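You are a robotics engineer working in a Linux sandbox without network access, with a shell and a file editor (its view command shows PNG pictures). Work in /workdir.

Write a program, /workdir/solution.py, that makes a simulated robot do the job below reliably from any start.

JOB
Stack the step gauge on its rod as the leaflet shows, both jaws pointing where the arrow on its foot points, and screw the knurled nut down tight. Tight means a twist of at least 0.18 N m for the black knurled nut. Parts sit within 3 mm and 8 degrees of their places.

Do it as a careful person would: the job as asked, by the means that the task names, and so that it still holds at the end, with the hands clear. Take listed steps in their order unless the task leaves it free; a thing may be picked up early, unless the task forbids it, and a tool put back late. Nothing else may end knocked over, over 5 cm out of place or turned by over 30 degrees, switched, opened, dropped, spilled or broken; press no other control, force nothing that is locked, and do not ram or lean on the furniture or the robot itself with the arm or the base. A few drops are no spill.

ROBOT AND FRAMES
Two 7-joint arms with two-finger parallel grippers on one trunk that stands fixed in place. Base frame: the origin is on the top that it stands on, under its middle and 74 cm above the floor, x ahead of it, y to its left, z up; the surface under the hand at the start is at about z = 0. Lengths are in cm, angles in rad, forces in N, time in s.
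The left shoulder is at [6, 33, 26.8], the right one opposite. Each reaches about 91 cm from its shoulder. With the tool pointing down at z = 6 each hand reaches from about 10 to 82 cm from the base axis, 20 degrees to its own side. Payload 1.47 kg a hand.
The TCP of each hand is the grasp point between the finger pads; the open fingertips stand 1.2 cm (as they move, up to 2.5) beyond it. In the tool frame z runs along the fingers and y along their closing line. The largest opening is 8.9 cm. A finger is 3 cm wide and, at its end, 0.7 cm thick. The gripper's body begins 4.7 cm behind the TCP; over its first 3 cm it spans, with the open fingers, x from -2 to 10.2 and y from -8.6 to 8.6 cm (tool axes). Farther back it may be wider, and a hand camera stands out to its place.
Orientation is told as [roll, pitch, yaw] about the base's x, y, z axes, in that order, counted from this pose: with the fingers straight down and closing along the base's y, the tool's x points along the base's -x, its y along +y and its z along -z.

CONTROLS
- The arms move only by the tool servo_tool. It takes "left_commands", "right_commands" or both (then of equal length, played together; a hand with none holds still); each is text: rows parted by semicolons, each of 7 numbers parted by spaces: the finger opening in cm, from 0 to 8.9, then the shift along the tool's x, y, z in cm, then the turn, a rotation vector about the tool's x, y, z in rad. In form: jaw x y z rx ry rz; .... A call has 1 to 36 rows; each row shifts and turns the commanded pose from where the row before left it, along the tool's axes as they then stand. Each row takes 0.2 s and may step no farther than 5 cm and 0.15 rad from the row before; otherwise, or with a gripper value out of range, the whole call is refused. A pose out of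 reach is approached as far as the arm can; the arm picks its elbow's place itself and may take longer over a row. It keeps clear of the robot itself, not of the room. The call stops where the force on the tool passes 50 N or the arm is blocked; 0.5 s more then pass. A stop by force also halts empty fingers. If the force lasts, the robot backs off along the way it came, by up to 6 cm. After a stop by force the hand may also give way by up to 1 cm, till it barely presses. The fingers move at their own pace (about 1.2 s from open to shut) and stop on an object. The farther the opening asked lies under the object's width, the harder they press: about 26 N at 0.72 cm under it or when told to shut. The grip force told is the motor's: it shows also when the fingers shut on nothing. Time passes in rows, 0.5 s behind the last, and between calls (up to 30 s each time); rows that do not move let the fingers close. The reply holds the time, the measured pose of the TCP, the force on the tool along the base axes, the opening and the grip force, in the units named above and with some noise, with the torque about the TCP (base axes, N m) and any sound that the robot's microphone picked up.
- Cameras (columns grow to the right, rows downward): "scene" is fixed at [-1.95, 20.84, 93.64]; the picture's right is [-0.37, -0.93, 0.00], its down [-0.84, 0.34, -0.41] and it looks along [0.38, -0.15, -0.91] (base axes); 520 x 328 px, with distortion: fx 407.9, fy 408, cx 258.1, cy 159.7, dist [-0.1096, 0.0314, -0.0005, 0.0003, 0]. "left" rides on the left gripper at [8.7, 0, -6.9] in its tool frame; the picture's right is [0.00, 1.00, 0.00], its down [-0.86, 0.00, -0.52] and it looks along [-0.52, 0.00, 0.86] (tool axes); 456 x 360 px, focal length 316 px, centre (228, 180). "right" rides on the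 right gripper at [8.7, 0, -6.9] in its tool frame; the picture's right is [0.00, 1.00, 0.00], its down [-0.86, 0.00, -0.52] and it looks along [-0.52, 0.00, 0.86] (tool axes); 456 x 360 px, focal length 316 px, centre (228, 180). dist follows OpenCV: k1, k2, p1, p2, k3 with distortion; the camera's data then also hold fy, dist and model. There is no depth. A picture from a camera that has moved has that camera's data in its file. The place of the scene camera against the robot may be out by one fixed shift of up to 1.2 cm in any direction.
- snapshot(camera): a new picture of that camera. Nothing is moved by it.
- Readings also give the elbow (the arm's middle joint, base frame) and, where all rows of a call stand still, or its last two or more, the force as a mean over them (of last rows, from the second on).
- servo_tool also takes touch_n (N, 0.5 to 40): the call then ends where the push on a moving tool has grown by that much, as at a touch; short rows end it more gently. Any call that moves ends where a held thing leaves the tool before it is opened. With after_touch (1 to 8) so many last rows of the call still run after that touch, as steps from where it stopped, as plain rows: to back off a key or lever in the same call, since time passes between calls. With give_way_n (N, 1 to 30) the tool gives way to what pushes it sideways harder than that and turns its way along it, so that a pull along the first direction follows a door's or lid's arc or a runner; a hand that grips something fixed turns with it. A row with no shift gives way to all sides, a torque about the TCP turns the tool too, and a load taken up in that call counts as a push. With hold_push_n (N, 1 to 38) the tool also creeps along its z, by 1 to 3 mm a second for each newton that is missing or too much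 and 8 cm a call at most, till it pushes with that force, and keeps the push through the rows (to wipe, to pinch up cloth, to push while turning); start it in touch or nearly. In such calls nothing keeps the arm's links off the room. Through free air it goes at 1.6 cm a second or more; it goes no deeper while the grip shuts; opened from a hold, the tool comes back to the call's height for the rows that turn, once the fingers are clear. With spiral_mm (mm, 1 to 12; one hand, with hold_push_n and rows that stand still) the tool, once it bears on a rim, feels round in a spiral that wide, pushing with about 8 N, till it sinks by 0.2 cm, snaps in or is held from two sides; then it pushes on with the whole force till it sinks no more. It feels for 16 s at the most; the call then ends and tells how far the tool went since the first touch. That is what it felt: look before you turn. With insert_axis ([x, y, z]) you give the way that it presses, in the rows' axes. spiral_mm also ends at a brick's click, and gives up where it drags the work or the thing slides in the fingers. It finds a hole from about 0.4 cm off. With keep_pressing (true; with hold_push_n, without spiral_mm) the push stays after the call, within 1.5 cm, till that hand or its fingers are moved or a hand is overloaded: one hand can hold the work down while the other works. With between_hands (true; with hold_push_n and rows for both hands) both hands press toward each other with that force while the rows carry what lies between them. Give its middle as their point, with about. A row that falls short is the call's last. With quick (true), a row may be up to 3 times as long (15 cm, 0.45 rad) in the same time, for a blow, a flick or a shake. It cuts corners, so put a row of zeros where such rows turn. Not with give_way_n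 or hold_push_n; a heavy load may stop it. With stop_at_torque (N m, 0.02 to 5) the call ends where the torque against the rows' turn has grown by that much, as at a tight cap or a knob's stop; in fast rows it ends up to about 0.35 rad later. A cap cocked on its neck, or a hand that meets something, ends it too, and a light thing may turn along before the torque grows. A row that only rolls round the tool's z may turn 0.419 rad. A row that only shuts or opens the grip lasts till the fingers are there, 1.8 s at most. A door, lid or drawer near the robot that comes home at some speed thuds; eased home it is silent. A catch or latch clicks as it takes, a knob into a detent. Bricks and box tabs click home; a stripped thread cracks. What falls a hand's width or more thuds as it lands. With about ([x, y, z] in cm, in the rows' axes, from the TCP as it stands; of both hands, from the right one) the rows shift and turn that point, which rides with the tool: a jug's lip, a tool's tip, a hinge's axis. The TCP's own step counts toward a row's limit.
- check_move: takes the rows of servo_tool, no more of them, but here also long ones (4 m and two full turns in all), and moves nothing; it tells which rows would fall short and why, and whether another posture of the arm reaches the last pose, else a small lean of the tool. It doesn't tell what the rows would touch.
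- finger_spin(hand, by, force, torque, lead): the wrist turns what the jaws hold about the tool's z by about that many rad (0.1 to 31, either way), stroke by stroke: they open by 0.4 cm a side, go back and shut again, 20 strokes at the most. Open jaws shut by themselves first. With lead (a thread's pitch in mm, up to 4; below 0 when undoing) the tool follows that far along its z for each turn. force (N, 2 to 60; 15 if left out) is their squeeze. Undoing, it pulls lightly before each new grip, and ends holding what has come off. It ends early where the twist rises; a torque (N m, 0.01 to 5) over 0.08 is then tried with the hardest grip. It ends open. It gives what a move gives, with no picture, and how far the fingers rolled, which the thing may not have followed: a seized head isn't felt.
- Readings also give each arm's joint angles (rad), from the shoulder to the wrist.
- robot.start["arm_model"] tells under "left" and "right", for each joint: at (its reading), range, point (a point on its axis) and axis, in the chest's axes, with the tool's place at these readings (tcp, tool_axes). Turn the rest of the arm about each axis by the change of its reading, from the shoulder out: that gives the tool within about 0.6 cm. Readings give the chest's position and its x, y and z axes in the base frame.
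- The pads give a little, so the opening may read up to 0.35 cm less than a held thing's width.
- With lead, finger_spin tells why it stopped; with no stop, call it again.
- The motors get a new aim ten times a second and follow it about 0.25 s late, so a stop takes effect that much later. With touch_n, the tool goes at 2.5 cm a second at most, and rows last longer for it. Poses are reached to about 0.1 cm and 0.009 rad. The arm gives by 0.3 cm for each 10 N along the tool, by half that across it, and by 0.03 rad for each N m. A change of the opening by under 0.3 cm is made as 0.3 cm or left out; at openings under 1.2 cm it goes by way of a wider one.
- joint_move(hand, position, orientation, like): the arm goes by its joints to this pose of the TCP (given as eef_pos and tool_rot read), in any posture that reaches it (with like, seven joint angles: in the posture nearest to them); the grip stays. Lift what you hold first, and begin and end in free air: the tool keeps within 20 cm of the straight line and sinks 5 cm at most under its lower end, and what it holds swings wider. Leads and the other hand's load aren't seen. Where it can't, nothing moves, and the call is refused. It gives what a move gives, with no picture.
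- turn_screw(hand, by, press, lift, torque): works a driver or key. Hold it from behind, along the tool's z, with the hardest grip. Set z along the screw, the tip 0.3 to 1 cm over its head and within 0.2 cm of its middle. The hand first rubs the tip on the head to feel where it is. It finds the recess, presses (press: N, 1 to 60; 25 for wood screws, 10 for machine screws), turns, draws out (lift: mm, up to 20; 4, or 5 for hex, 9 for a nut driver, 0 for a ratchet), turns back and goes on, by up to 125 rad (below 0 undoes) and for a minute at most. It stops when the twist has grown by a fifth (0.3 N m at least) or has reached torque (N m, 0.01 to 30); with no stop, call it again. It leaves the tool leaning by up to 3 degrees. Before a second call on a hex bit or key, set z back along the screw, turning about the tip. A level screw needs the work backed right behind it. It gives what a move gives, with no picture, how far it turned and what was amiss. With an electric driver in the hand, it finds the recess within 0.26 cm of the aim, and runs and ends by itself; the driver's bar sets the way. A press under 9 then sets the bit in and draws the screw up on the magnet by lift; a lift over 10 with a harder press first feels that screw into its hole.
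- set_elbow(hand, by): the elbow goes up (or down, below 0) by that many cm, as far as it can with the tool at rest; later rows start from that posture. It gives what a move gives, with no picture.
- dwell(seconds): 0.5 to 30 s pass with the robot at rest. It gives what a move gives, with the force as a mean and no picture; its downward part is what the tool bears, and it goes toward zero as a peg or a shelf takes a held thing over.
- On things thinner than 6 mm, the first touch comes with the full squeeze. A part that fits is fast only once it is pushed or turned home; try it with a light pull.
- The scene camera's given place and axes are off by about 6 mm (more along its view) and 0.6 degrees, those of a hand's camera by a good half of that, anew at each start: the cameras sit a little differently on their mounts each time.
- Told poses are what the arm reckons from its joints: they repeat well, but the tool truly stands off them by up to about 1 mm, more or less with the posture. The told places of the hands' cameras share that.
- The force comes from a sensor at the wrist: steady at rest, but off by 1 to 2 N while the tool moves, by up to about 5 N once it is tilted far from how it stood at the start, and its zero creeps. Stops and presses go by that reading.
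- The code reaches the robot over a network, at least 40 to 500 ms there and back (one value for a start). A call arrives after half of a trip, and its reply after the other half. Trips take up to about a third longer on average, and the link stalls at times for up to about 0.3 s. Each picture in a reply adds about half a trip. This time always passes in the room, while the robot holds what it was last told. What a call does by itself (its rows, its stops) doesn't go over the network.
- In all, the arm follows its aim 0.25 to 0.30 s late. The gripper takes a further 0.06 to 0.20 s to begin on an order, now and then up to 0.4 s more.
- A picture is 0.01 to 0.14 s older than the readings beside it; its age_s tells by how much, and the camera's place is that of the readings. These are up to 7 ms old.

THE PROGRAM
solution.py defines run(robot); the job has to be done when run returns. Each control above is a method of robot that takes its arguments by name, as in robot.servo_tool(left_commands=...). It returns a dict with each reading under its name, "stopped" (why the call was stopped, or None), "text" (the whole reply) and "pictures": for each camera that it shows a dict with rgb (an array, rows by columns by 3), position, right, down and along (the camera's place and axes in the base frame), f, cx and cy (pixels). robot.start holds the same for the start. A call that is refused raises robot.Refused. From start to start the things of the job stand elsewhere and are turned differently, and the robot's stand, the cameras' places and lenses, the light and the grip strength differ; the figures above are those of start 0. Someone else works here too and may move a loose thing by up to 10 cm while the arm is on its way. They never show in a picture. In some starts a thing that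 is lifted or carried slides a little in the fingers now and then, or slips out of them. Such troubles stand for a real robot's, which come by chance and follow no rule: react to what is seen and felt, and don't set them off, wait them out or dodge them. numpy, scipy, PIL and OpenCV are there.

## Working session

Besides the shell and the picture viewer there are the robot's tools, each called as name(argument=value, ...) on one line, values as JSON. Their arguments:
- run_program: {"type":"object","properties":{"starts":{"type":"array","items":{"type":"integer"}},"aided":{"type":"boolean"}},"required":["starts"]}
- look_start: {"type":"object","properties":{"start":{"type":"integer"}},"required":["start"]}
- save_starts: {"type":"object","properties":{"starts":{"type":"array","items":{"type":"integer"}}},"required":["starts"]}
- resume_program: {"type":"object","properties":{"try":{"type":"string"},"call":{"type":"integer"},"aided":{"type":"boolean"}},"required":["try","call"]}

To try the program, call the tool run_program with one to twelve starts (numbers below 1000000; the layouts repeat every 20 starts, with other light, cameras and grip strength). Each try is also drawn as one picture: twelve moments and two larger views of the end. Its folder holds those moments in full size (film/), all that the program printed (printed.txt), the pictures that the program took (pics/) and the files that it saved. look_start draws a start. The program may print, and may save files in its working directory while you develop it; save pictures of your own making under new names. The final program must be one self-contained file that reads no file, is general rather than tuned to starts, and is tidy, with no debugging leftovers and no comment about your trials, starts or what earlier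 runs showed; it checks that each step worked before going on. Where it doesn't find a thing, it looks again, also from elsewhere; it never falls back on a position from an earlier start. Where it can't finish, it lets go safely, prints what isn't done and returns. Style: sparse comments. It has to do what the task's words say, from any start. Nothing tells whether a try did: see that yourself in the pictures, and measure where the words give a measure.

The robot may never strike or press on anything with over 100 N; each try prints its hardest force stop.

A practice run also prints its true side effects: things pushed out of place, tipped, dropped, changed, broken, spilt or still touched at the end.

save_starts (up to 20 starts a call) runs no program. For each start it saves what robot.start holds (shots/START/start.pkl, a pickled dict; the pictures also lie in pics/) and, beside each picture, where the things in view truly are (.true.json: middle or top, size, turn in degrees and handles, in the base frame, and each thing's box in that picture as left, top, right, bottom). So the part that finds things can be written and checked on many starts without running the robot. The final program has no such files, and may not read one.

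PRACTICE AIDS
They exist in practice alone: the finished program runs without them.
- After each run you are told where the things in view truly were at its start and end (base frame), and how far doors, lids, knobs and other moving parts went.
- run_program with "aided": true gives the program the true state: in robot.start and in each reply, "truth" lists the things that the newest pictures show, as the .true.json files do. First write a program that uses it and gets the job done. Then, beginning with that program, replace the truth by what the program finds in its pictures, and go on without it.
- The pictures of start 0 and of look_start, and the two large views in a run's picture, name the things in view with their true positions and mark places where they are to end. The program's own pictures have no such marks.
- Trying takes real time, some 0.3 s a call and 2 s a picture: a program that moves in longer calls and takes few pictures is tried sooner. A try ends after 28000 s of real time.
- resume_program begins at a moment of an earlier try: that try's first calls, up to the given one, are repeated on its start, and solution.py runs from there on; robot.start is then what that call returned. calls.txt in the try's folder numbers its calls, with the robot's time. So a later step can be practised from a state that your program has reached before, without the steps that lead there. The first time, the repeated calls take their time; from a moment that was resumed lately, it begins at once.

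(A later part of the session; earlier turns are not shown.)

```bash
cd /workdir && sed -n 520,1130p solution.py
```

```text
            points, _, normal, length = view.trace(edges, turn(Z * yaw), grid.mean(0))
            uv = view.project(points[length > 0] + (grid - grid.mean(0))[:, None])
            inside = ((uv > 0) & (uv < view.size)).all(-1)
            scores[i] += (view.strength(uv, normal[length > 0], maps) * inside) @ length[length > 0]
    tried = []
    for _ in range(8):
        i, j = np.unravel_index(scores.argmax(), scores.shape)
        scores[np.ix_(np.cos(yaws - yaws[i]) > 0.97, np.linalg.norm(grid - grid[j], axis=1) < 2.5)] = -np.inf
        thing = Thing(kind, Pose(grid[j], turn(Z * yaws[i])))
        fit([thing], views, (8, 6, 4))
        for view in views:
            copy = Thing(kind, thing.pose)
            fit([copy], [view], (5, 3))
            thing.score += evidence(copy, [view])[0] / len(views)
        tried.append(thing)
    return max(tried, key=lambda t: t.score)


def settled(thing, views, cover=Boxes()):
    """The best of the fits that start at and around the thing's pose."""
    tried = [Thing(thing.kind, thing.pose @ Pose(step)) for step in table_grid((0, -0.9, 0.9), (0, -0.9, 0.9), 0)]
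    for copy in tried:
        fit([copy], views, (8, 6, 4, 3, 2), cover)
        copy.score, copy.share = evidence(copy, views, cover)
    return max(tried, key=lambda t: t.score)


def find_boards(views, others):
    """The grey board is a square that is bluer than the table, the beige one a redder square."""
    xs, ys = np.arange(4, 62, 0.4), np.arange(-58, 58, 0.4)
    grid, total, count = table_grid(xs, ys, BOARD_TOP), 0.0, 0.0
    for view in views:
        seen = view.shows(grid, solids(others))
        red = sample(view.tone, view.project(grid))[:, 1]
        total, count = total + (red - np.median(red[seen])) * seen, count + seen
    tint = np.clip(total / np.maximum(count, 1), -1.8, 3.0).reshape(len(xs), -1).astype(np.float32)
    yaws, offsets = rad(np.arange(0, 90, 3)), table_grid(np.arange(-36, 37) * 0.4, np.arange(-36, 37) * 0.4, 0)
    scores = []
    for yaw in yaws:
        reach = np.abs(offsets @ turn(Z * yaw)).max(1).reshape(73, 73)
        inner, outer = reach < 8, (reach >= 8) & (reach < 10)
        scores.append(cv2.filter2D(tint, -1, inner / inner.sum() - outer / outer.sum()).ravel())
    boards = []
    for signed in (-np.array(scores), np.array(scores)):
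        i, j = np.unravel_index(signed.argmax(), signed.shape)
        boards.append(Thing(BOARD, Pose(grid[j] * [1, 1, 0], turn(Z * yaws[i]))))
        boards[-1].score = signed[i, j]
    return boards


def unexplained(views, things, grid):
    """For points over the table: how many edges and how much brass no known thing accounts for."""
    boards = [t for t in things if t.kind is BOARD]
    bulk = solids([t for t in things if t.kind is not BOARD]).grown(0.25) + BASES
    total, count = np.zeros((2, len(grid))), np.zeros(len(grid))
    for view in views:
        maps, blind = view.edges.copy(), view.silhouette(bulk + view.fingers.grown(0.2) + view.held.grown(0.3))
        for board, side in itertools.product(boards, range(4)):
            face = board.pose @ Pose(R=turn(Z * side * np.pi / 2))
            band = view.silhouette(Boxes.spanning([7.6, 8.4, -8.3, 8.3, 0, BOARD_TOP]).at(face))
            ends = view.project(face([[8, -8, 1], [8, 8, 1]]))
            k = bin_of((ends[1] - ends[0])[::-1] * [-1, 1])
            maps[(k + np.arange(-1, 2)) % BINS] *= ~band
        scale = view.scale(grid.mean(0))
        dense = np.array([cv2.GaussianBlur(m ** 2 * ~blind, (0, 0), 0.9 * scale) for m in maps])
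        dense = np.sqrt(dense * np.roll(dense, BINS // 2, 0)).sum(0) * scale
        brass = np.float32(12) * ((view.tone[..., 1] > view.table[1] + 7) & ~blind)
        uv = view.project(grid)
        seen = view.shows(grid) & (sample(blind.astype(np.float32), uv) < 0.5)
        total += np.array([sample(dense, uv), sample(cv2.GaussianBlur(brass, (0, 0), 1.3 * scale), uv)]) * seen
        count += seen
    return total / (count + 0.5)


def attitudes(part):
    """Rotations that cover every way the part can lie, about 11 degrees apart."""
    step = 0.2 if part.form != "jaw" else 0.15
    if part.form == "jaw":
        ups = [(p, r) for p in np.arange(-5, 6) * step for r in np.linspace(0, np.pi, 10, endpoint=False)]
        leans = [turn(Y * p) @ turn(X * r) for p, r in ups]
    else:
        spins = {"block": np.pi / 2, "round": 0.01}[part.form]
        leans = [turn(X * tilt) @ turn(Z * spin) for tilt in np.arange(17 if part.hub else 9) * np.pi / 16
                 for spin in np.linspace(0, spins, max(1, round(np.sin(tilt) * spins / step)), endpoint=False)]
    yaws = turn(np.linspace(0, 2 * np.pi, round(2 * np.pi / step / 4) * 4, endpoint=False)[:, None] * Z)
    return (yaws[:, None] @ np.array(leans)).reshape(-1, 3, 3).astype(np.float32)


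ATTITUDES = {part: attitudes(part) for part in STACK}


def guesses(part, spot, views, count):
    """The poses near spot whose edges suit the pictures best: so many level ones, and so many of any lean."""
    cell, play = 0.25, 10
    rotations, edges = ATTITUDES[part], part.edges[::2].astype(np.float32)
    half = int(np.linalg.norm(part.corners - part.middle, axis=1).max() / cell) + 1
    steps = np.array(list(itertools.product(np.arange(-4, 5) * 0.4, np.arange(-4, 5) * 0.4, np.arange(-3, 5) * 0.4)))
    scores = np.zeros((len(rotations), len(steps)), np.float32)
    for view in views:
        sight = unit(view.eye.p - spot)
        right = unit(np.cross(sight, view.eye.R[:, 1]))
        axes = np.array([right, np.cross(right, sight), sight], np.float32)
        local = axes @ rotations
        u, v = np.moveaxis(np.round(local[:, :2] @ (edges[:, :3] - part.middle).T / cell).astype(int) + half, 1, 0)
        du, dv = np.moveaxis(local[:, :2] @ edges[:, 3:6].T, 1, 0)
        first, second = (local[:, 2] @ edges[:, k:k + 3].T > 0.05 for k in (6, 9))
        length = 2 * edges[:, 13] * np.hypot(du, dv) * np.where(edges[:, 12] > 0, first != second, first | second)
        bins = np.round(np.arctan2(du, -dv) * BINS / np.pi).astype(int) % BINS
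        side, seen = 2 * half + 1, length > 0
        cells, starts = ((bins * side + v) * side + u)[seen], np.r_[0, seen.sum(1).cumsum()]
        template = sparse.csr_matrix((length[seen], cells, starts), (len(rotations), BINS * side * side))
        patch = view.patch(spot, axes, cell, half + play)
        windows = np.lib.stride_tricks.sliding_window_view(patch, (2 * play + 1,) * 2, (1, 2))
        shift = np.clip(np.round(steps @ axes[:2].T / cell).astype(int) + play, 0, 2 * play)
        scores += (template @ windows.reshape(BINS * side * side, -1))[:, shift[:, 1] * (2 * play + 1) + shift[:, 0]]
    lowest = (rotations[:, 2] @ (part.corners - part.middle).T).min(1)[:, None] + spot[2] + steps[:, 2]
    scores[(lowest < -0.6) | (lowest > BOARD_TOP + 0.6)] = -np.inf
    lean = np.abs(rotations[:, 2, 2])
    steady = (lean > 0.99) | (lean < 0.1)
    for allowed in count * [steady] + count * [np.ones_like(steady)]:
        i, j = np.unravel_index(np.where(allowed[:, None], scores, -np.inf).argmax(), scores.shape)
        R = turn(turn_of(rotations[i]))
        yield Thing(part, Pose(spot + steps[j] - R @ part.middle, R), FREE)
        alike = (rotations.reshape(-1, 9) @ (R @ part.symmetries).reshape(-1, 9).T).max(1) > 1 + 2 * np.cos(0.45)
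        scores[alike] = -np.inf


def colour_fault(thing, views, cover):
    """How far the colour of a part lies outside the range of its kind."""
    part, rows = thing.kind, []
    ring = np.array([[*c, 0] for c in part.outline[::len(part.outline) // 4]])
    for view in views:
        face = np.sign((view.eye.p - thing.pose.p) @ thing.pose.R[:, 2]) * part.height / 2 * Z
        points = thing.pose(np.r_[0.6 * ring + face, 0.5 * ring])
        seen = view.shows(points, cover)
        if seen.sum() > 3:
            rows.append(np.median(sample(view.tone, view.project(points[seen])), 0)[:2] - view.table[:2])
    tone = np.median(rows, 0) if rows else part.tones.mean(1)
    return np.abs(tone - np.clip(tone, *part.tones.T)) @ [0.1, 0.7]


def ground(things, point):
    """Height of the board or of the foot's plate under a point, else of the table."""
    tops = {BOARD: BOARD_TOP, FOOT: PLATE_TOP}
    return max((tops[t.kind] for t in things if t.kind in tops and solids([t]).depth(np.array([*point[:2], 0.9])) < 0),
               default=0.0)


def laid_flat(part, R):
    """The rotation nearest to R in which the part lies on a face, or on its rim."""
    up = R[2]
    faces = [Z, -Z] + {"block": [X, -X, Y, -Y], "jaw": [Y, -Y], "round": [unit(up * [1, 1, 0])]}[part.form]
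    face = R @ max(faces, key=lambda f: f @ up)
    return turn(unit(np.cross(face, Z)) * np.arccos(min(1.0, face[2]))) @ R


def standing(part, R, middle, height):
    """The pose with this rotation whose middle is over the given one and whose lowest point is at height."""
    return Pose([*(middle - R @ part.middle)[:2], height - (part.corners @ R[2]).min()], R)


def refined(thing, views, others):
    """Fits a part to the pictures, freely and lying flat, and rates it by edges, colour and support."""
    part, cover = thing.kind, hiders(others)
    near, far = Thing(part, thing.pose, FREE), Thing(part, thing.pose, FREE)
    fit([far], views, np.array([0.6, 0.45, 0.3]) * views[0].scale(thing.middle), cover)
    for start in (near, far):
        fit([start], views, (4, 3, 2, 1.5), cover)
    free = max(near, far, key=lambda t: evidence(t, views, cover)[0])
    options, R = [free], laid_flat(part, free.pose.R)
    flat = Thing(part, standing(part, R, free.middle, ground(others, free.middle)))
    slant = np.linalg.norm(turn_of(R @ free.pose.R.T))
    if slant < 0.3 and abs(flat.middle[2] - free.middle[2]) < 0.6:
        fit([flat], views, (3, 2, 1.5), cover)
        options.append(flat)
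    for option in options:
        lowest = option.pose(part.corners)[:, 2].min()
        gap = min(lowest, solids([option]).gaps(solids(others)).min())
        option.score, option.share = evidence(option, views, cover)
        option.score += 0.6 * (option is flat) - 6 * max(0.0, abs(gap) - 0.2)
        above = min(lowest, lowest - ground(others, option.middle), key=abs)
        option.pose = option.pose.shifted(-above * Z * (abs(above) < 0.3))
    best = max(options, key=lambda t: t.score)
    if slant < 0.1:
        options[-1].score, options[-1].share, best = best.score, best.share, options[-1]
    best.score -= colour_fault(best, views, cover)
    return best


def best_views(views, spot, others, count=5):
    cover = hiders([t for t in others if t.kind is not BOARD])
    around = spot + np.array([X, -X, Y, -Y]) + 0.3 * Z
    return sorted((v for v in views if v.shows(around, cover).sum() > 2), key=lambda v: -v.scale(spot))[:count]


def read_spot(spot, kinds, views, others, count=4):
    """For each kind its best pose near spot."""
    return {kind: max((refined(guess, views, others) for guess in guesses(kind, spot, views, count)),
                      key=lambda t: t.score) for kind in kinds}


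def find_parts(wanted, views, known, extra_spots=()):
    """Searches the pictures for the wanted parts, and returns those that it finds."""
    grid = table_grid(np.arange(2, 62, 0.4), np.arange(-62, 62, 0.4), BOARD_TOP)
    clutter, brass = unexplained(views, known, grid)
    spots, taken = [], []

    def examine(spot, kinds, least):
        near = best_views(views, spot, known)
        if len(near) > 1:
            options = read_spot(spot, kinds, near, known + taken)
            best = max(options.values(), key=lambda t: t.score)
            if best.score > least and (solids(taken).depth(best.middle) > 0.2):
                spots.append(options)
                taken.append(best)
                beside = solids([best]).depth(grid * [1, 1, 0] + best.middle[2] * Z) < 1.2
                clutter[beside] = brass[beside] = 0

    for heat, group in ((brass, [k for k in wanted if k is JAW]), (clutter, [k for k in wanted if k is not JAW])):
        for _ in range(len(group) and len(group) + 4 + len(extra_spots)):
            spot = grid[heat.argmax()]
            if heat.max() > 2.0:
                examine(spot, set(group), 1.5)
            heat[np.linalg.norm(grid - spot, axis=1) < 1.6] = 0
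    for spot in extra_spots:
        examine(spot, set(wanted), 2.5)
    if not spots:
        return []
    scores = np.array([[max(0.0, s[k].score) if k in s else 0.0 for k in wanted] for s in spots])
    return [spots[i][wanted[j]] for i, j in zip(*linear_sum_assignment(-scores)) if scores[i, j] > 1.5]


# The robot

def fingertip(opening):
    """How far the fingertips stand beyond the TCP."""
    return np.sqrt(5.5 ** 2 - (opening / 2 - 0.9) ** 2) - 2.99


def finger_boxes(opening, wider=0.0):
    """The fingers, with the room that they sweep as they open wider."""
    tip, y, out = fingertip(opening), opening / 2, (opening + wider) / 2
    spans = []
    for side in (1, -1):
        spans += [[-1.55, 1.55, side * y, side * (out + 0.72), tip - 4.0, tip],
                  [-1.0, 1.0, side * y, side * (out + 1.37), tip - 4.0, tip - 0.8],
                  [-1.6, 1.6, side * (y + 0.1), side * (out + 2.7), tip - 5.6, tip - 4.0],
                  [-1.0, 1.0, side * (y + 0.1), side * max(out + 4.2, 6.0), -8.0, tip - 5.2]]
    return Boxes.spanning(*spans)


def palm_boxes():
    body = Boxes.spanning([-2.4, 2.95, -5.0, 5.0, -6.0, -4.7], [-2.7, 2.95, -5.0, 5.0, -8.0, -6.0],
                          [-3.1, 3.1, -5.0, 5.0, -11.0, -8.0], [-3.8, 3.8, -4.8, 4.8, -18.0, -11.0],
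                          [-5.8, -2.5, -1.9, 1.9, -11.8, -8.0])
    camera = Boxes([(9.1, 0, -8.0), (5.8, 0, -10.3)], [CAMERA_AXES, turn(-0.62 * Y)],
                   [(1.8, 1.6, 1.2), (3.4, 0.7, 0.6)])
    return body + camera


PALM = palm_boxes()
LENS_WEIGHT = np.diag([2.0] * 3 + [4700.0] * 3)
TRUNK = Boxes.spanning([-9, 7, -5, 5, 0, 14], [-6, 3, -4, 4, 0, 110])
BASES = TRUNK + Boxes.spanning([-2, 13.2, 26, 40, 0, 2], [-2, 13.2, -40, -26, 0, 2])
TABLE_LAYER = Boxes.spanning([-20, 90, -90, 90, 0, 4.2])


def hand_boxes(opening, wider=0.0):
    return finger_boxes(opening, wider) + PALM


def clearance(boxes, p, R, obstacles, within=2.0):
    """For boxes that ride with each of the poses p, R: the least gap to the obstacles and the table."""
    p, R = np.reshape(p, (-1, 3)), np.reshape(R, (-1, 3, 3))
    out = []
    for k in range(0, len(p), 500):
        c = boxes.c @ np.swapaxes(R[k:k + 500], 1, 2) + p[k:k + 500, None]
        placed = Boxes(c, R[k:k + 500, None] @ boxes.R, np.tile(boxes.half, (len(c), 1)))
        low = placed.c[:, 2] - (np.abs(placed.R[:, 2]) * placed.half).sum(1)
        out.append(np.minimum(placed.gaps(obstacles, within), low).reshape(len(c), -1).min(1))
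    return np.concatenate(out) if out else np.zeros(0)


class Arm:
    """Kinematics of one arm, and what it was last told."""

    def __init__(self, name, start):
        model, chest = start["arm_model"][name], Pose(start["chest position"], np.array(start["chest axes"]).T)
< truncated lines 289-314 >
...self.tool, np.array(points), np.array(axes)

    def inverse(self, goal, q, elbow=None, margin=0.08):
        """Joint angles for goal near q; with elbow given, the spare freedom seeks room to the joints' ends."""
        for i in range(60):
            pose, points, axes = self.forward(q)
            error = np.r_[(goal.p - pose.p) / 30, turn_of(goal.R @ pose.R.T)]
            J = np.r_[np.cross(axes, pose.p - points).T / 30, axes.T]
            back = J.T @ np.linalg.inv(J @ J.T + 1e-4 * np.eye(6))
            step = back @ error
            if elbow is not None and i < 45:
                wish = 0.8 * (np.maximum(self.low + 0.55 - q, 0) - np.maximum(q - self.high + 0.55, 0))
                wish[2] += 0.15 * (elbow - q[2])
                wish[3] -= 0.5 * max(0.0, q[3] - 2.75)
                wish[4] -= 0.05 * q[4]
                step += wish - back @ (J @ wish)
            q = np.clip(q + step / max(1, np.abs(step).max() / 0.4), self.low, self.high)
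            if np.abs(step).max() < 1e-3:
                break
        room = np.minimum(q - self.low, self.high - q)
        return q if np.abs(error).max() < 3e-3 and min(room.min(), room[6] / 2) >= margin else None

    def postures(self, goal):
        wrist = goal.p - 22 * goal.R[:, 2] - self.points[0]
        swing = -self.side * heading(wrist)
        for elbow in (0.0, -0.7, 0.7) if 18 < np.linalg.norm(wrist) < 73 else ():
            seed = np.array([swing - 0.7 * elbow, -0.4, elbow, 2.3, 0, 1.3, 0])
            twist = turn_of(goal.R @ self.forward(seed)[0].R.T) @ self.forward(seed)[2][6]
            for last in (twist, twist - np.sign(twist) * 2 * np.pi):
                if abs(last) < 4.2:
                    q = self.inverse(goal, np.r_[seed[:6], np.clip(last, -2.8, 2.8)], elbow)
                    if q is not None:
                        yield q

    def legs(self, start, end):
        """Stops on the joints' way to end, between which the tool keeps near a straight line."""
        p = np.array([self.forward(q)[0].p for q in np.linspace(start, end, 7)])
        if np.linalg.norm(p - np.linspace(p[0], p[-1], 7), axis=1).max() < 10 and p[:, 2].min() > p[::6, 2].min() - 2.5:
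            return [end]
        return self.legs(start, (start + end) / 2) + self.legs((start + end) / 2, end)

    def links(self, q):
        """Balls that cover the arm: column and upper arm first, then forearm and wrist."""
        tool, p, a = self.forward(q)
        forearm = p[4] + 20 * a[4] * np.sign(a[4] @ (p[3] - p[4]))
        lines = [(p[0] * [1, 1, 0], p[0], 5, 6.5), (p[0], p[2], 5, 6.5), (p[3], forearm, 4, 6.5),
                 (forearm, p[4], 5, 5.5), (p[4] - 2.5 * a[5], p[4] + 2.5 * a[5], 2, 5.5),
                 (tool.p - 24 * tool.R[:, 2], tool.p - 18 * tool.R[:, 2], 3, 4.8)]
        return (np.concatenate([np.linspace(u, v, n) for u, v, n, _ in lines]),
                np.concatenate([np.full(n, r) for _, _, n, r in lines]))

    @property
    def holding(self):
        return self.held is not None and self.width > self.opening + 0.25

    def feel_held(self):
        if not self.holding:
            part, self.held = self.held, None
            raise Slipped(f"the {part.name} has slipped out")

    def regrasp(self, seen):
        """Takes over the held part's pose as seen, except along the closing line, where the pads fix it."""
        self.grasp = seen.shifted(Y * (self.grasp.p[1] - seen.p[1]))

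    def take_over(self, thing, view):
        self.regrasp(view.tool.inverse() @ thing.pose)
        self.looks = looks_of(thing, view, view.tool @ self.grasp)

    def boxes(self):
        if self.held:
            return hand_boxes(self.span) + self.held.solid.at(self.grasp)
        return hand_boxes(self.width)


CRUISE = 22.0
DRAWN_IN = [(-0.4, 0.0, 2.5), (-0.5, 0.0, 2.05)]


def viewing_pose(target, azimuth, elevation, distance):
    """The tool pose whose camera looks at target."""
    R = turn(Z * azimuth) @ turn(Y * (elevation - rad(58.9))) @ TOOL_DOWN
    return Pose(target - R @ (distance * CAMERA_AXES[:, 2] + CAMERA_AT), R)


def viewpoints(arms, target, azimuth, elevation, distance, swings=(0, 0.25, -0.25, 0.5, -0.5, 0.8, -0.8)):
    """Cost, arm and tool pose for the wanted look at target and for others like it."""
    changes = itertools.product(swings, (0, 0.2, 0.4, -0.25, -0.45), (0, 4, 9, 15), enumerate(arms))
    return [(abs(swing) + 1.5 * abs(steeper) + 0.08 * farther + 1.2 * rank, arm,
             viewing_pose(target, azimuth + swing, elevation + steeper, distance + farther))
            for swing, steeper, farther, (rank, arm) in changes if elevation + steeper < 1.6]


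class Rig:
    """Moves the arms, keeping them clear of each other and of what is known of the room."""

    def __init__(self, robot, obstacles):
        self.robot, self.obstacles = robot, obstacles
        self.arms = [Arm(name, robot.start) for name in HANDS]
        self.parked, self.dead_ends = set(), []

    def other(self, arm):
        return self.arms[arm is self.arms[0]]

    def call(self, control, **arguments):
        reply = getattr(self.robot, control)(**arguments)
        for arm in self.arms:
            arm.read(reply)
        return reply

    def elbow_room(self, arm, q, boxes, room, other_q):
        """A measure, about in cm, of the room that links and hand have to the rest of the robot and to things."""
        balls, radii = arm.links(q)
        other, hand = self.other(arm), boxes.at(arm.forward(q)[0])
        far, far_radii = other.links(other_q)
        far_hand = other.boxes().at(other.forward(other_q)[0])
        gaps = [5 * (np.minimum(room.depth(balls[5:]), balls[5:, 2]) - radii[5:] - 0.8),
                hand.depth(balls[:9]) - radii[:9], hand.gaps(far_hand + TRUNK, 8), [12 * (3.35 - q[3])],
                np.linalg.norm(balls[-5:, None] - balls[:8], axis=2) - radii[-5:, None] - radii[:8] + 2.5,
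                np.linalg.norm(balls[:, None] - far, axis=2) - radii[:, None] - far_radii - 4.0,
                hand.depth(far) - far_radii - 4.5, (far_hand + TRUNK).depth(balls[5:]) - radii[5:]]
        return min(np.min(g) for g in gaps)

    def posture(self, arm, goal, boxes, rise=np.zeros(3), need=5.5):
        """Joint angles for goal shifted by rise, from which the tool can go straight to goal."""
        room, other_q = self.obstacles(), self.rest(self.other(arm))[1]
        for q in arm.postures(goal):
            for share in np.linspace(0, 1, 1 + int(np.ceil(np.linalg.norm(rise) / 7))):
                q = arm.inverse(goal.shifted(share * rise), q)
                if q is None or abs(q[2]) > 1.45 or self.elbow_room(arm, q, boxes, room, other_q) < need:
                    break
            else:
                return q
        return None

    def rest(self, arm):
        goal = Pose([24, arm.side * 60, 36], turn(Z * arm.side * 2.6) @ TOOL_DOWN)
        if arm.rest is None:
            arm.rest = next(arm.postures(goal))
        return goal, arm.rest

    def park(self, arm):
        if arm not in self.parked:
            self.follow(arm, *self.rest(arm))
            self.parked.add(arm)

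    def risk(self, arm, start, end, room):
        """What it costs that the joints' way from start to end comes near things; infinite if too near."""
        boxes, other_q = arm.boxes(), self.other(arm).q
        way = np.linspace(start, end, 3 + int(np.abs(end - start)[:6].max() / 0.03 + abs(end - start)[6] / 0.12))
        poses = [arm.forward(q)[0] for q in way]
        gaps = clearance(boxes, [t.p for t in poses], [t.R for t in poses], room, 3.0)
        ends = gaps[[0, -1]].min()
        if gaps.min() < min(1.5, ends - 0.2):
            return np.inf
        first, *between, last = [self.elbow_room(arm, q, boxes, room, other_q) for q in (start, *way[2:-1:4], end)]
        least = min(first, last, *between)
        if least < min(0.0, first - 1.0, last - 1.0):
            return np.inf
        squeezed = [min(first, last, ample) - min(least, ample) for ample in (5.0, 2.5)]
        return 1.5 * (ends - gaps.min()) + 0.5 * squeezed[0] + 3 * squeezed[1]

    def waypoints(self, arm, end):
        """Postures above where the arm is, above where it goes, nearer to its own side, and drawn in.

        A mirrored shoulder unwinds with the upper arm upright."""
        stops = []
        for q in (arm.q, end):
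            pose = arm.forward(q)[0]
            homeward = 12 * unit(([36, arm.side * 33, 0] - pose.p) * [1, 1, 0])
            shifts = [(height - pose.p[2]) * Z for height in (CRUISE - 3, CRUISE + 1, 29, 37) if pose.p[2] < height - 1]
            shifts.append(homeward + max(0.0, CRUISE + 1 - pose.p[2]) * Z)
            stops += [arm.inverse(pose.shifted(shift), q, margin=0) for shift in shifts]
        ends = [(-arm.side * heading(arm.forward(q)[1][5] - arm.points[0]), q[6]) for q in (arm.q, end)]
        shapes = DRAWN_IN + [(0.0, share * arm.q[2], 1.7) for share in (0, 0.7) if abs(arm.q[2]) > 1.5]
        for share, roll in itertools.product((0, 0.35, 0.65, 1), (ends[0][1], ends[1][1])):
            swing = (1 - share) * ends[0][0] + share * ends[1][0]
            stops += [np.clip([swing - elbow, lift, elbow, bend, 0, np.pi - lift - bend, roll], arm.low, arm.high)
                      for lift, elbow, bend in shapes]
        return [q for q in stops if q is not None and all(np.abs(q - dead).max() > 0.1 for dead in self.dead_ends)]

    def route(self, arm, q):
        """The cheapest free way to the joint angles q through the waypoints. A long way keeps high."""
        room, stops = self.obstacles(), np.array([arm.q, q, *self.waypoints(arm, q)])
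        p = np.array([arm.forward(stop)[0].p for stop in stops])
        apart, turned = np.linalg.norm((p[:, None] - p)[..., :2], axis=2), np.abs(stops[:, None] - stops)
        cost = 0.6 + np.linalg.norm(turned * [1, 1, 0.6, 1, 0.4, 0.6, 0.15], axis=2)
        low, far = np.minimum(p[:, None, 2], p[:, 2]), (apart > 14) | (turned[..., :6].max(2) > 0.8) & (apart > 1)
        cost += 3 * (far & (low < CRUISE))
        cost[far & (low < CRUISE - 4)], checked = np.inf, set()
        while len(checked) < 120:
            total, before = csgraph.dijkstra(cost, indices=1, return_predecessors=True)
            if np.isinf(total[0]):
                break
            route = [0]
            while route[-1] != 1:
                route.append(before[route[-1]])
            way = next((way for way in zip(route, route[1:]) if way not in checked), None)
            if way is None:
                return stops[route[1:]]
            checked |= {way, way[::-1]}
            cost[way] = cost[way[::-1]] = cost[way] + self.risk(arm, *stops[list(way)], room)
        raise Unreachable(f"no free way for the {arm.name} arm")

    def follow(self, arm, goal, q):
        for _ in range(4):
            stops = self.route(arm, q)
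            for k, stop in enumerate(stops, 1):
                if not self.reach(arm, goal if k == len(stops) else arm.forward(stop)[0], stop):
                    self.dead_ends.append(stop)
                    break
            else:
                return
            if k == len(stops) == 1:
                break
        raise Unreachable(f"the {arm.name} arm fell short")

    def reach(self, arm, goal, q):
        """Goes by the joints to goal; where the robot refuses that, the tool is led along the same path."""
        try:
            for stop in arm.legs(arm.q, q)[:-1]:
                self.jump(arm, arm.forward(stop)[0], stop)
            self.jump(arm, goal, q)
        except self.robot.Refused:
            way = np.linspace(arm.q, q, 2 + int(np.abs(q - arm.q).max() / 0.3))[1:-1]
            arrived = all(self.slide(arm, pose, 3) for pose in [arm.forward(stop)[0] for stop in way] + [goal])
            if arm.held:
                arm.feel_held()
            return arrived
        return True

    def jump(self, arm, goal, q):
        angles = Rotation.from_matrix(goal.R @ TOOL_DOWN).as_euler("xyz")
        reply = self.call("joint_move", hand=arm.name, position=(goal.p - arm.offset).tolist(),
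                          orientation=angles.tolist(), like=q.tolist())
        self.parked.discard(arm)
        arm.aim = goal
        if reply["stopped"] or np.linalg.norm(arm.pose.p - goal.p) > 0.6:
            arm.aim = arm.pose
            if arm.held:
                arm.feel_held()
            raise Trouble(f"the {arm.name} arm was stopped on its way: {reply['stopped']}")

    def travel(self, arm, goal, q):
        self.park(self.other(arm))
        self.follow(arm, goal, q)

    def rows(self, arm, goal, step):
        shift, twist = goal.p - arm.aim.p, turn_of(arm.aim.R.T @ goal.R)
        n = int(np.clip(np.ceil(max(np.linalg.norm(shift) / step, np.linalg.norm(twist) / 0.1)), 1, 36))
        rows = [[arm.opening, *((arm.aim.R @ turn(twist * i / n)).T @ shift / n), *(twist / n)] for i in range(n)]
        return {arm.name + "_commands": "; ".join(" ".join(f"{v:.5f}" for v in row) for row in rows)}

    def slide(self, arm, goal, step=1.5, **options):
        """Moves the tool straight to goal; tells whether it got there."""
        self.parked.discard(arm)
        reply = self.call("servo_tool", **self.rows(arm, goal, step), **options)
        miss = goal.inverse() @ arm.pose
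        arrived = not reply["stopped"] and np.linalg.norm(miss.p) < 0.6 and np.linalg.norm(turn_of(miss.R)) < 0.08
        arm.aim = goal if arrived else arm.pose
        return arrived

    def press(self, arm, goal):
        """Moves the tool a short way and returns the force at rest there."""
        self.call("servo_tool", **self.rows(arm, goal, 0.3))
        arm.aim = goal
        return arm.force

    def grip(self, arm, opening):
        arm.opening = float(np.clip(opening, 0, 8.9))
        self.slide(arm, arm.aim)

    def picture(self, arm):
        """Takes a picture, and keeps the arm's readings in line with the place that is told for its camera."""
        view = View(self.robot.snapshot(camera=arm.name)["pictures"][arm.name], arm)
        drift = np.clip(view.tool.p - arm.pose.p, -0.2, 0.2) / 2
        arm.offset, arm.pose, arm.aim = arm.offset + drift, arm.pose.shifted(drift), arm.aim.shifted(drift)
        return view

    def look(self, options):
        """A picture from the cheapest viewpoint that a hand can get to, or None."""
        room, tries = self.obstacles() + TABLE_LAYER, 0
        for _, arm, goal in sorted(options, key=lambda option: option[0]):
            boxes = arm.boxes()
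            q = self.posture(arm, goal, boxes, need=4.5) if clearance(boxes, goal.p, goal.R, room)[0] > 1.5 else None
            if q is not None and tries < 4:
                try:
                    self.travel(arm, goal, q)
                    return self.picture(arm)
                except Unreachable:
                    tries += 1
        return None


# Choosing grips. A grip is the pose of the tool in the part's frame.

LEAST_GAP = 0.14
RELEASE = 0.8
PICK_RISE = 6.0
```

```bash
cd /workdir && sed -n 1130,1400p solution.py
```

```text
PICK_RISE = 6.0
ROD_RISE = 2.5
SHORTFALL = 0.2
GRIP_SEARCHES = ((0.3, False, 0), (0.1, False, 0), (0.1, True, 0), (0.1, False, 0.35), (0.1, True, 0.35))


def pitch(R):
    """The lean of the tool about its closing line, above zero with the camera on the upper side."""
    return np.arctan2(R[..., 2, 0], -R[..., 2, 2])


def lean_cost(lean):
    return np.where(lean > 0, 0.6, 1.6) * lean ** 2


def pinches(part, up):
    """Ways to close on a part: line, width, and the middle and half sides of the patch that the pads may bear on."""
    top, zero = part.height / 2, np.zeros(3)
    if part.form == "block":
        return [(X, 2.4, zero, top * Z, 1.2 * Y), (Y, 2.4, zero, top * Z, 1.2 * X),
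                (Z, part.height, zero, 1.2 * X, 1.2 * Y)]
    if part.form == "jaw":
        return [(Y, 2.4, -X, top * Z, 2.2 * X), (X, 6.4, -2 * X, top * Z, 0.6 * Y), (Z, 1.0, -1.6 * X, Y, 2.8 * X)]
    level = turn(Z * (heading(up) + np.pi / 2))
    return [(level @ turn(Z * a) @ X, 2 * part.outline[0, 0], part.hub / 2 * Z, (top - part.hub / 2) * Z, zero)
            for a in np.arange(8) * np.pi / 8] + [(Z, part.height, zero, 0.65 * level @ Y, 0.65 * level @ X)]


def closing_lines(line, up, askew):
    """The pinch's own line; or level ones near it, to which the closing fingers turn the part."""
    if abs(line @ up) > (0.8 if askew else 0.6):
        return []
    level = unit(line - up * (line @ up))
    lines = [turn(up * a) @ level for a in rad([0, 7, -7, 14, -14])] if askew else [line]
    return lines + [-y for y in lines]


def crowding(span, p, R, room, least=LEAST_GAP, ample=0.7):
    """Cost of the hand's nearness to things at these poses, infinite where it does not fit."""
    cost = np.full(len(p), np.inf)
    for w in np.unique(span):
        i = np.flatnonzero(span == w)
        i = i[clearance(hand_boxes(w, RELEASE), p[i], R[i], room, 0.2) > least]
        cost[i] = 3 * (ample - clearance(hand_boxes(w, RELEASE + 0.3), p[i] + 0.55 * Z, R[i], room, ample))
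    return cost


class Grips:
    """Many grips on one part: tool poses, the part's width in them, the span that it needs before, and costs."""

    def __init__(self, part, p, R, width, span, cost):
        self.part = part
        self.p, self.R, self.width, self.span, self.cost = map(np.array, (p, R, width, span, cost))

    def __getitem__(self, i):
        return Grips(self.part, self.p[i], self.R[i], self.width[i], self.span[i], self.cost[i])


def grips_on(thing, room, step, askew, spared):
    """All grips with which a hand fits round the part where it lies, opened less than usual by spared."""
    part, up = thing.kind, thing.pose.R[2]
    floor, rows = (part.corners @ up).min(), []
    grid = np.array(list(itertools.product(np.linspace(-0.9, 0.9, 10), np.linspace(-0.92, 0.92, 8))))
    sideways, heights, _ = table_grid(np.arange(-3.3, 3.31, step), (0.2, 0.4, 0.7, 1, 1.4, 1.8, 2.3), 0).T
    for line, width, middle, u, v in pinches(part, up):
        area = 4 * np.linalg.norm(u) * (np.linalg.norm(v) or 0.8)
        patches = middle + grid @ [u, v] + np.array([line, -line])[:, None] * width / 2
        for y in closing_lines(line, up, askew):
            span = (round(max(width, np.ptp(patches @ y)), 1) if askew else width) - spared
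            rising = unit(up - y * (y @ up))
            bulge = np.zeros(3) if v.any() else 0.3 * np.cross(y, Z)
            for z in turn(rad(np.arange(0, 360, 10))[:, None] * y) @ (up if askew else unit(u)):
                x = np.cross(y, z)
                lean = np.arctan2(x @ up, -z @ up)
                if not (abs(lean) < rad(25) if askew else rad(-36) < lean < rad(66)):
                    continue
                tip = middle + sideways[:, None] * np.cross(y, rising)
                wanted = floor + heights + 1.55 * abs(x @ up) + width / 2 * abs(y @ up)
                tip = tip + ((wanted - tip @ up) / (rising @ up))[:, None] * rising
                across, along = ((patches @ axis)[:, None] - (tip @ axis)[:, None] for axis in (x, z))
                inside = (np.abs(across) < 1.45 - abs(bulge @ x)) & (along < -0.1 - abs(bulge @ z)) & (along > -3.6)
                hold = area * inside.mean(2).min(0)
                bearing = inside[0] @ (patches.mean(0)) / np.maximum(inside[0].sum(1), 1)[:, None]
                cost = 1.5 / np.maximum(hold, 0.1) + 0.3 * np.linalg.norm(bearing - 0.85 * part.middle, axis=1)
                cost += 0.15 * np.abs((middle - tip) @ x) + lean_cost(lean) + 4 * abs(y @ up)
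                cost += 5 * np.linalg.norm(np.cross(y, line)) + 1.5 * (width > 5)
                rows += [(tip[i] - fingertip(width) * z, np.c_[x, y, z], width, span, cost[i])
                         for i in np.flatnonzero(hold > 0.55)]
    if not rows:
        return None
    grips = Grips(part, *zip(*rows))
    grips.cost += crowding(grips.span, thing.pose(grips.p), thing.pose.R @ grips.R, room)
    return grips[np.isfinite(grips.cost)]


def mountings(grips, seat, room, held):
    """Cost, grip and tool pose for each way to bring the part to its seat; less room will do once it is held."""
    part = grips.part
    turns = seat.R @ part.symmetries[::2 if part.form == "round" else 1]
    i, k = np.mgrid[:len(grips.p), :len(turns)].reshape(2, -1)
    p, R = seat.p + (turns[k] @ grips.p[i, :, None])[..., 0], turns[k] @ grips.R[i]
    cost = grips.cost[i] + pitch(R) ** 2
    usable = (np.abs(R[:, 2, 1]) < 0.05) & (np.abs(pitch(R)) < rad(38)) & (grips.width[i] < 3)
    best = np.flatnonzero(usable)[np.argsort(cost[usable])][:8000]
    spare, least = (SHORTFALL * (part is not JAW), 0.02) if held else (0.0, LEAST_GAP)
    cost = cost[best] + crowding(grips.width[i[best]], p[best] + spare * Z, R[best], room, least, 0.35)
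    return [(c, i[j], Pose(p[j], R[j])) for c, j in zip(cost, best) if np.isfinite(c)]


def layings(grips, loosely=False):
    """Cost, grip, tool pose and lie for each way to set the part down at the origin.

    The lie is 0 for upright, 1 for on its side and 2 for upside down. Set down aslant, a part tips onto its face."""
    part, options = grips.part, []
    for lean, width in itertools.product(rad(np.arange(-30, 61, 10)), np.unique(grips.width)):
        R, i = TOOL_DOWN @ turn(lean * Y), np.flatnonzero(grips.width == width)
        lying = R @ np.swapaxes(grips.R[i], 1, 2)
        up = lying[:, 2]
        tilt = np.arccos(np.clip(up[:, 2] if part.hub else np.abs(up[:, 2]), -1, 1))
        lie = np.where(tilt < part.topple, 0, np.maximum(1, np.round(tilt / (np.pi / 2))))
        flank = {"block": np.abs(up[:, :2]).max(1), "jaw": np.abs(up[:, 1]), "round": np.sin(tilt)}[part.form]
        slant = np.where(lie == 1, np.arccos(np.minimum(flank, 1)), np.abs(tilt - lie * np.pi / 2))
        p = (lying @ (grips.p[i] - part.middle)[..., None])[..., 0]
        p[:, 2] -= (up @ (part.corners - part.middle).T).min(1)
        drop = np.maximum(0.2 + 20 - clearance(hand_boxes(width, RELEASE), 20 * Z, R, Boxes(), 30)[0] - p[:, 2], 0)
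        cost = grips.cost[i] + lean_cost(lean) + np.where(lie == 0, 3, 9) * slant + 4 * drop
        usable = loosely | np.where(lie == 0, drop < 0.9, (drop < 0.2 + part.hub * 2) & (slant < 0.1 + part.hub / 2))
        options += [(cost[j], i[j], Pose(p[j] + drop[j] * Z, R), lie[j]) for j in np.flatnonzero(usable)]
    return options


def openness(points, things):
    """How much room there is around points on the table, and whether each lies well on a board."""
    points = points * [1, 1, 0] + Z
    boards = solids([t for t in things if t.kind is BOARD])
    on_board = boards.grown([-3.5, -3.5, 0]).depth(points) < 0
    low = solids([t for t in things if isinstance(t.kind, Part)]).depth(points)
    high = (solids([t for t in things if t.kind in (FOOT, LEAFLET, BENCH)]) + BASES).depth(points)
    return np.minimum(np.minimum(low, 0.7 * high), np.where(on_board, 9, boards.depth(points) + 1)), on_board


def free_spots(near, arm, things, count=3):
    """Roomy places on the table or on a board for setting a part down."""
    grid = table_grid(np.arange(18, 56, 1.5), np.arange(-54, 55, 1.5), 0)
    free, on_board = openness(grid, things)
    reach = np.linalg.norm(grid[:, :2] - arm.points[0, :2], axis=1)
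    merit = np.minimum(free, 8) - 0.05 * np.linalg.norm(grid - near, axis=1)
    merit -= 0.3 * np.abs(reach - np.clip(reach, 38, 50))
    for _ in range(count):
        best = merit.argmax()
        yield grid[best] + BOARD_TOP * on_board[best] * Z
        merit[np.linalg.norm(grid - grid[best], axis=1) < 12] = -np.inf


def free_shifts(thing, others):
    """Straight ways along which a part can slide on what it lies on, those that end in the open first."""
    floor = ground(others, thing.middle)
    walls = solids([t for t in others if t.kind is not BOARD or not floor]).grown([0, 0, -0.05]) + BASES
    shifts = np.array([d * turn(Z * a) @ X for d in (3, 5.5, 8) for a in np.arange(24) * np.pi / 12])
    ends = thing.middle + shifts
    merit = np.minimum(openness(ends, others)[0], 9) - 0.15 * np.linalg.norm(shifts, axis=1)
    merit += 0.6 * np.minimum(ends[:, 0], 22)
    for shift in shifts[np.argsort(-merit)]:
        way = np.linspace(0, 1, 9)[:, None] * shift
        gaps = [solids([Thing(thing.kind, thing.pose.shifted(step + 0.1 * Z))]).gaps(walls).min() for step in way]
        if (min(gaps) > min(gaps[0] - 0.05, 0.5)
                and all(ground(others, thing.middle + step + unit(shift)) >= floor for step in way)):
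            yield shift


def rise_of(tool):
    """The way up from a grip, in the plane of the pads."""
    return PICK_RISE * unit(Z - tool.R[:, 1] * tool.R[2, 1])


def way_out_gap(boxes, tool, room):
    p = tool.p + np.linspace(0, 1, 9)[:, None] * rise_of(tool)
    return clearance(boxes, p, [tool.R] * len(p), room, 1.0).min()


class Target:
    """A tool pose for picking or placing, with the way up from it and the joint angles up there."""

    def __init__(self, arm, tool, rise, q, mounts=False):
        self.arm, self.tool, self.rise, self.q, self.mounts = arm, tool, rise, q, mounts


class Planner:
    """Finds grips and places for one part among the other things; seat is its place on the rod.

    lies tells how the part lay each time that it was set down so far."""

    def __init__(self, rig, part, others, seat, lies):
        self.rig, self.part, self.others, self.seat = rig, part, others, seat
        self.worst_lie = lies[-1] - 1 if lies else 2
        self.spin = 2.0 * (len(lies) - len(set(lies)) + (lies[-1:] == [0]))
        self.room, self.postures, self.spots = solids(others) + BASES, {}, {}

    def target(self, arm, tool, boxes, rise, need, mounts=False):
        key = (arm, need, *np.round(tool.R.ravel() * 4), *np.round(tool.p / 5))
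        if self.postures.get(key, True) is not None:
            self.postures[key] = self.rig.posture(arm, tool, boxes, rise, need)
        return None if self.postures[key] is None else Target(arm, tool, rise, self.postures[key], mounts)

    def options(self, grips, arms, held, loosely):
        """Grips with a use for them, the best first: onto the rod, else to a free place and nearer to upright."""
        uses = [(cost + 3 + 6 * lie + 20 * (lie > self.worst_lie), i, tool, False)
                for cost, i, tool, lie in layings(grips, loosely)]
        uses += [] if loosely else [(*m, True) for m in mountings(grips, self.seat, self.room, held)]
        hands = [(0.7 * rank + extra, arm, need) for rank, arm in enumerate(arms)
                 for extra, need in ((0, 5.5), (2.5, 2.0))]
        for k in np.argsort(np.array([u[0] for u in uses])[:, None] + [h[0] for h in hands], axis=None):
            yield *uses[k // len(hands)][1:], *hands[k % len(hands)][1:]

    def place(self, grip, tool, mounts, arm, need, near):
        boxes = hand_boxes(grip.width, RELEASE) + self.part.solid.at(Pose(grip.p, grip.R).inverse())
        if mounts:
            rise = Z * (ROD_TOP + ROD_RISE + self.part.height / 2 - self.seat.p[2])
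            return self.target(arm, tool, boxes, rise, need, True)
        if arm not in self.spots:
            self.spots[arm] = list(free_spots(near.p, arm, self.others))
        yaws = heading(near.R[:, 1]) - np.pi / 2 + self.spin + rad(sorted(range(180, -180, -30), key=abs))
        tools = [Pose(spot, turn(Z * yaw)) @ tool for spot in self.spots[arm] for yaw in yaws]
        gaps = clearance(boxes, [t.p + 0.8 * Z for t in tools], [t.R for t in tools], self.room)
        targets = (self.target(arm, t, boxes, PICK_RISE * Z, need) for t, gap in zip(tools, gaps) if gap > 0.7)
        return next(filter(None, targets), None)

    def picks(self, thing, offered):
        """Grips that the robot can reach and use, each with its target, unlike those offered before."""
        arms = sorted(self.rig.arms, key=lambda arm: arm.side * (self.seat.p[1] - thing.pose.p[1]))
        for step, askew, spared in GRIP_SEARCHES:
            grips = grips_on(thing, self.room, step, askew, spared)
            for i, tool, mounts, arm, need in self.options(grips, arms, False, askew) if grips else ():
                grip = grips[i]
                pick = thing.pose @ Pose(grip.p, grip.R)
                key = (arm, *np.round(pick.R.ravel() * 2), *np.round(pick.p / 3))
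                if key in offered:
                    continue
                target = self.target(arm, pick, hand_boxes(grip.span, 1.5), rise_of(pick), need)
                if (target and way_out_gap(hand_boxes(grip.span, RELEASE), pick, self.room) > LEAST_GAP
                        and self.place(grip, tool, mounts, arm, need, pick)):
                    offered.add(key)
                    yield grip, target

    def places(self, arm, may_mount):
        """Targets for the part as it sits in the hand."""
        grip = arm.grasp.inverse()
        grips = Grips(self.part, [grip.p], [grip.R], [arm.span], [arm.span], [0.0])
        for loosely in (False, True):
            for _, tool, mounts, _, need in self.options(grips, [arm], True, loosely):
                target = (may_mount or not mounts) and self.place(grips[0], tool, mounts, arm, need, arm.pose)
                if target:
                    yield target

    def drags(self, thing):
        """Targets for the shut fingers on top of the part, each with a shift that draws it into the open."""
        top, boxes = np.array([*thing.middle[:2], thing.pose(self.part.corners)[:, 2].max()]), hand_boxes(0.0)
        for shift in itertools.islice(free_shifts(thing, self.others), 6):
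            for lean, yaw in itertools.product(rad([25, 45, 60, 0]), np.arange(12) * np.pi / 6):
                R = turn(Z * yaw) @ TOOL_DOWN @ turn(lean * Y)
                tool = Pose(top - R @ [-1.4 * (lean > 0), 0, fingertip(0.0)], R)
                way = tool.p + 0.4 * Z + np.linspace(0, 1, 5)[:, None] * shift
                if clearance(boxes, np.r_[way, way + 3 * Z, way + PICK_RISE * Z], [R] * 15, self.room).min() > 0.6:
                    for arm in sorted(self.rig.arms, key=lambda arm: -arm.side * top[1]):
                        target = self.target(arm, tool, boxes, PICK_RISE * Z, 2.0)
                        if target and self.rig.posture(arm, tool, boxes, shift, 2.0) is not None:
                            yield target, shift


# The job
```

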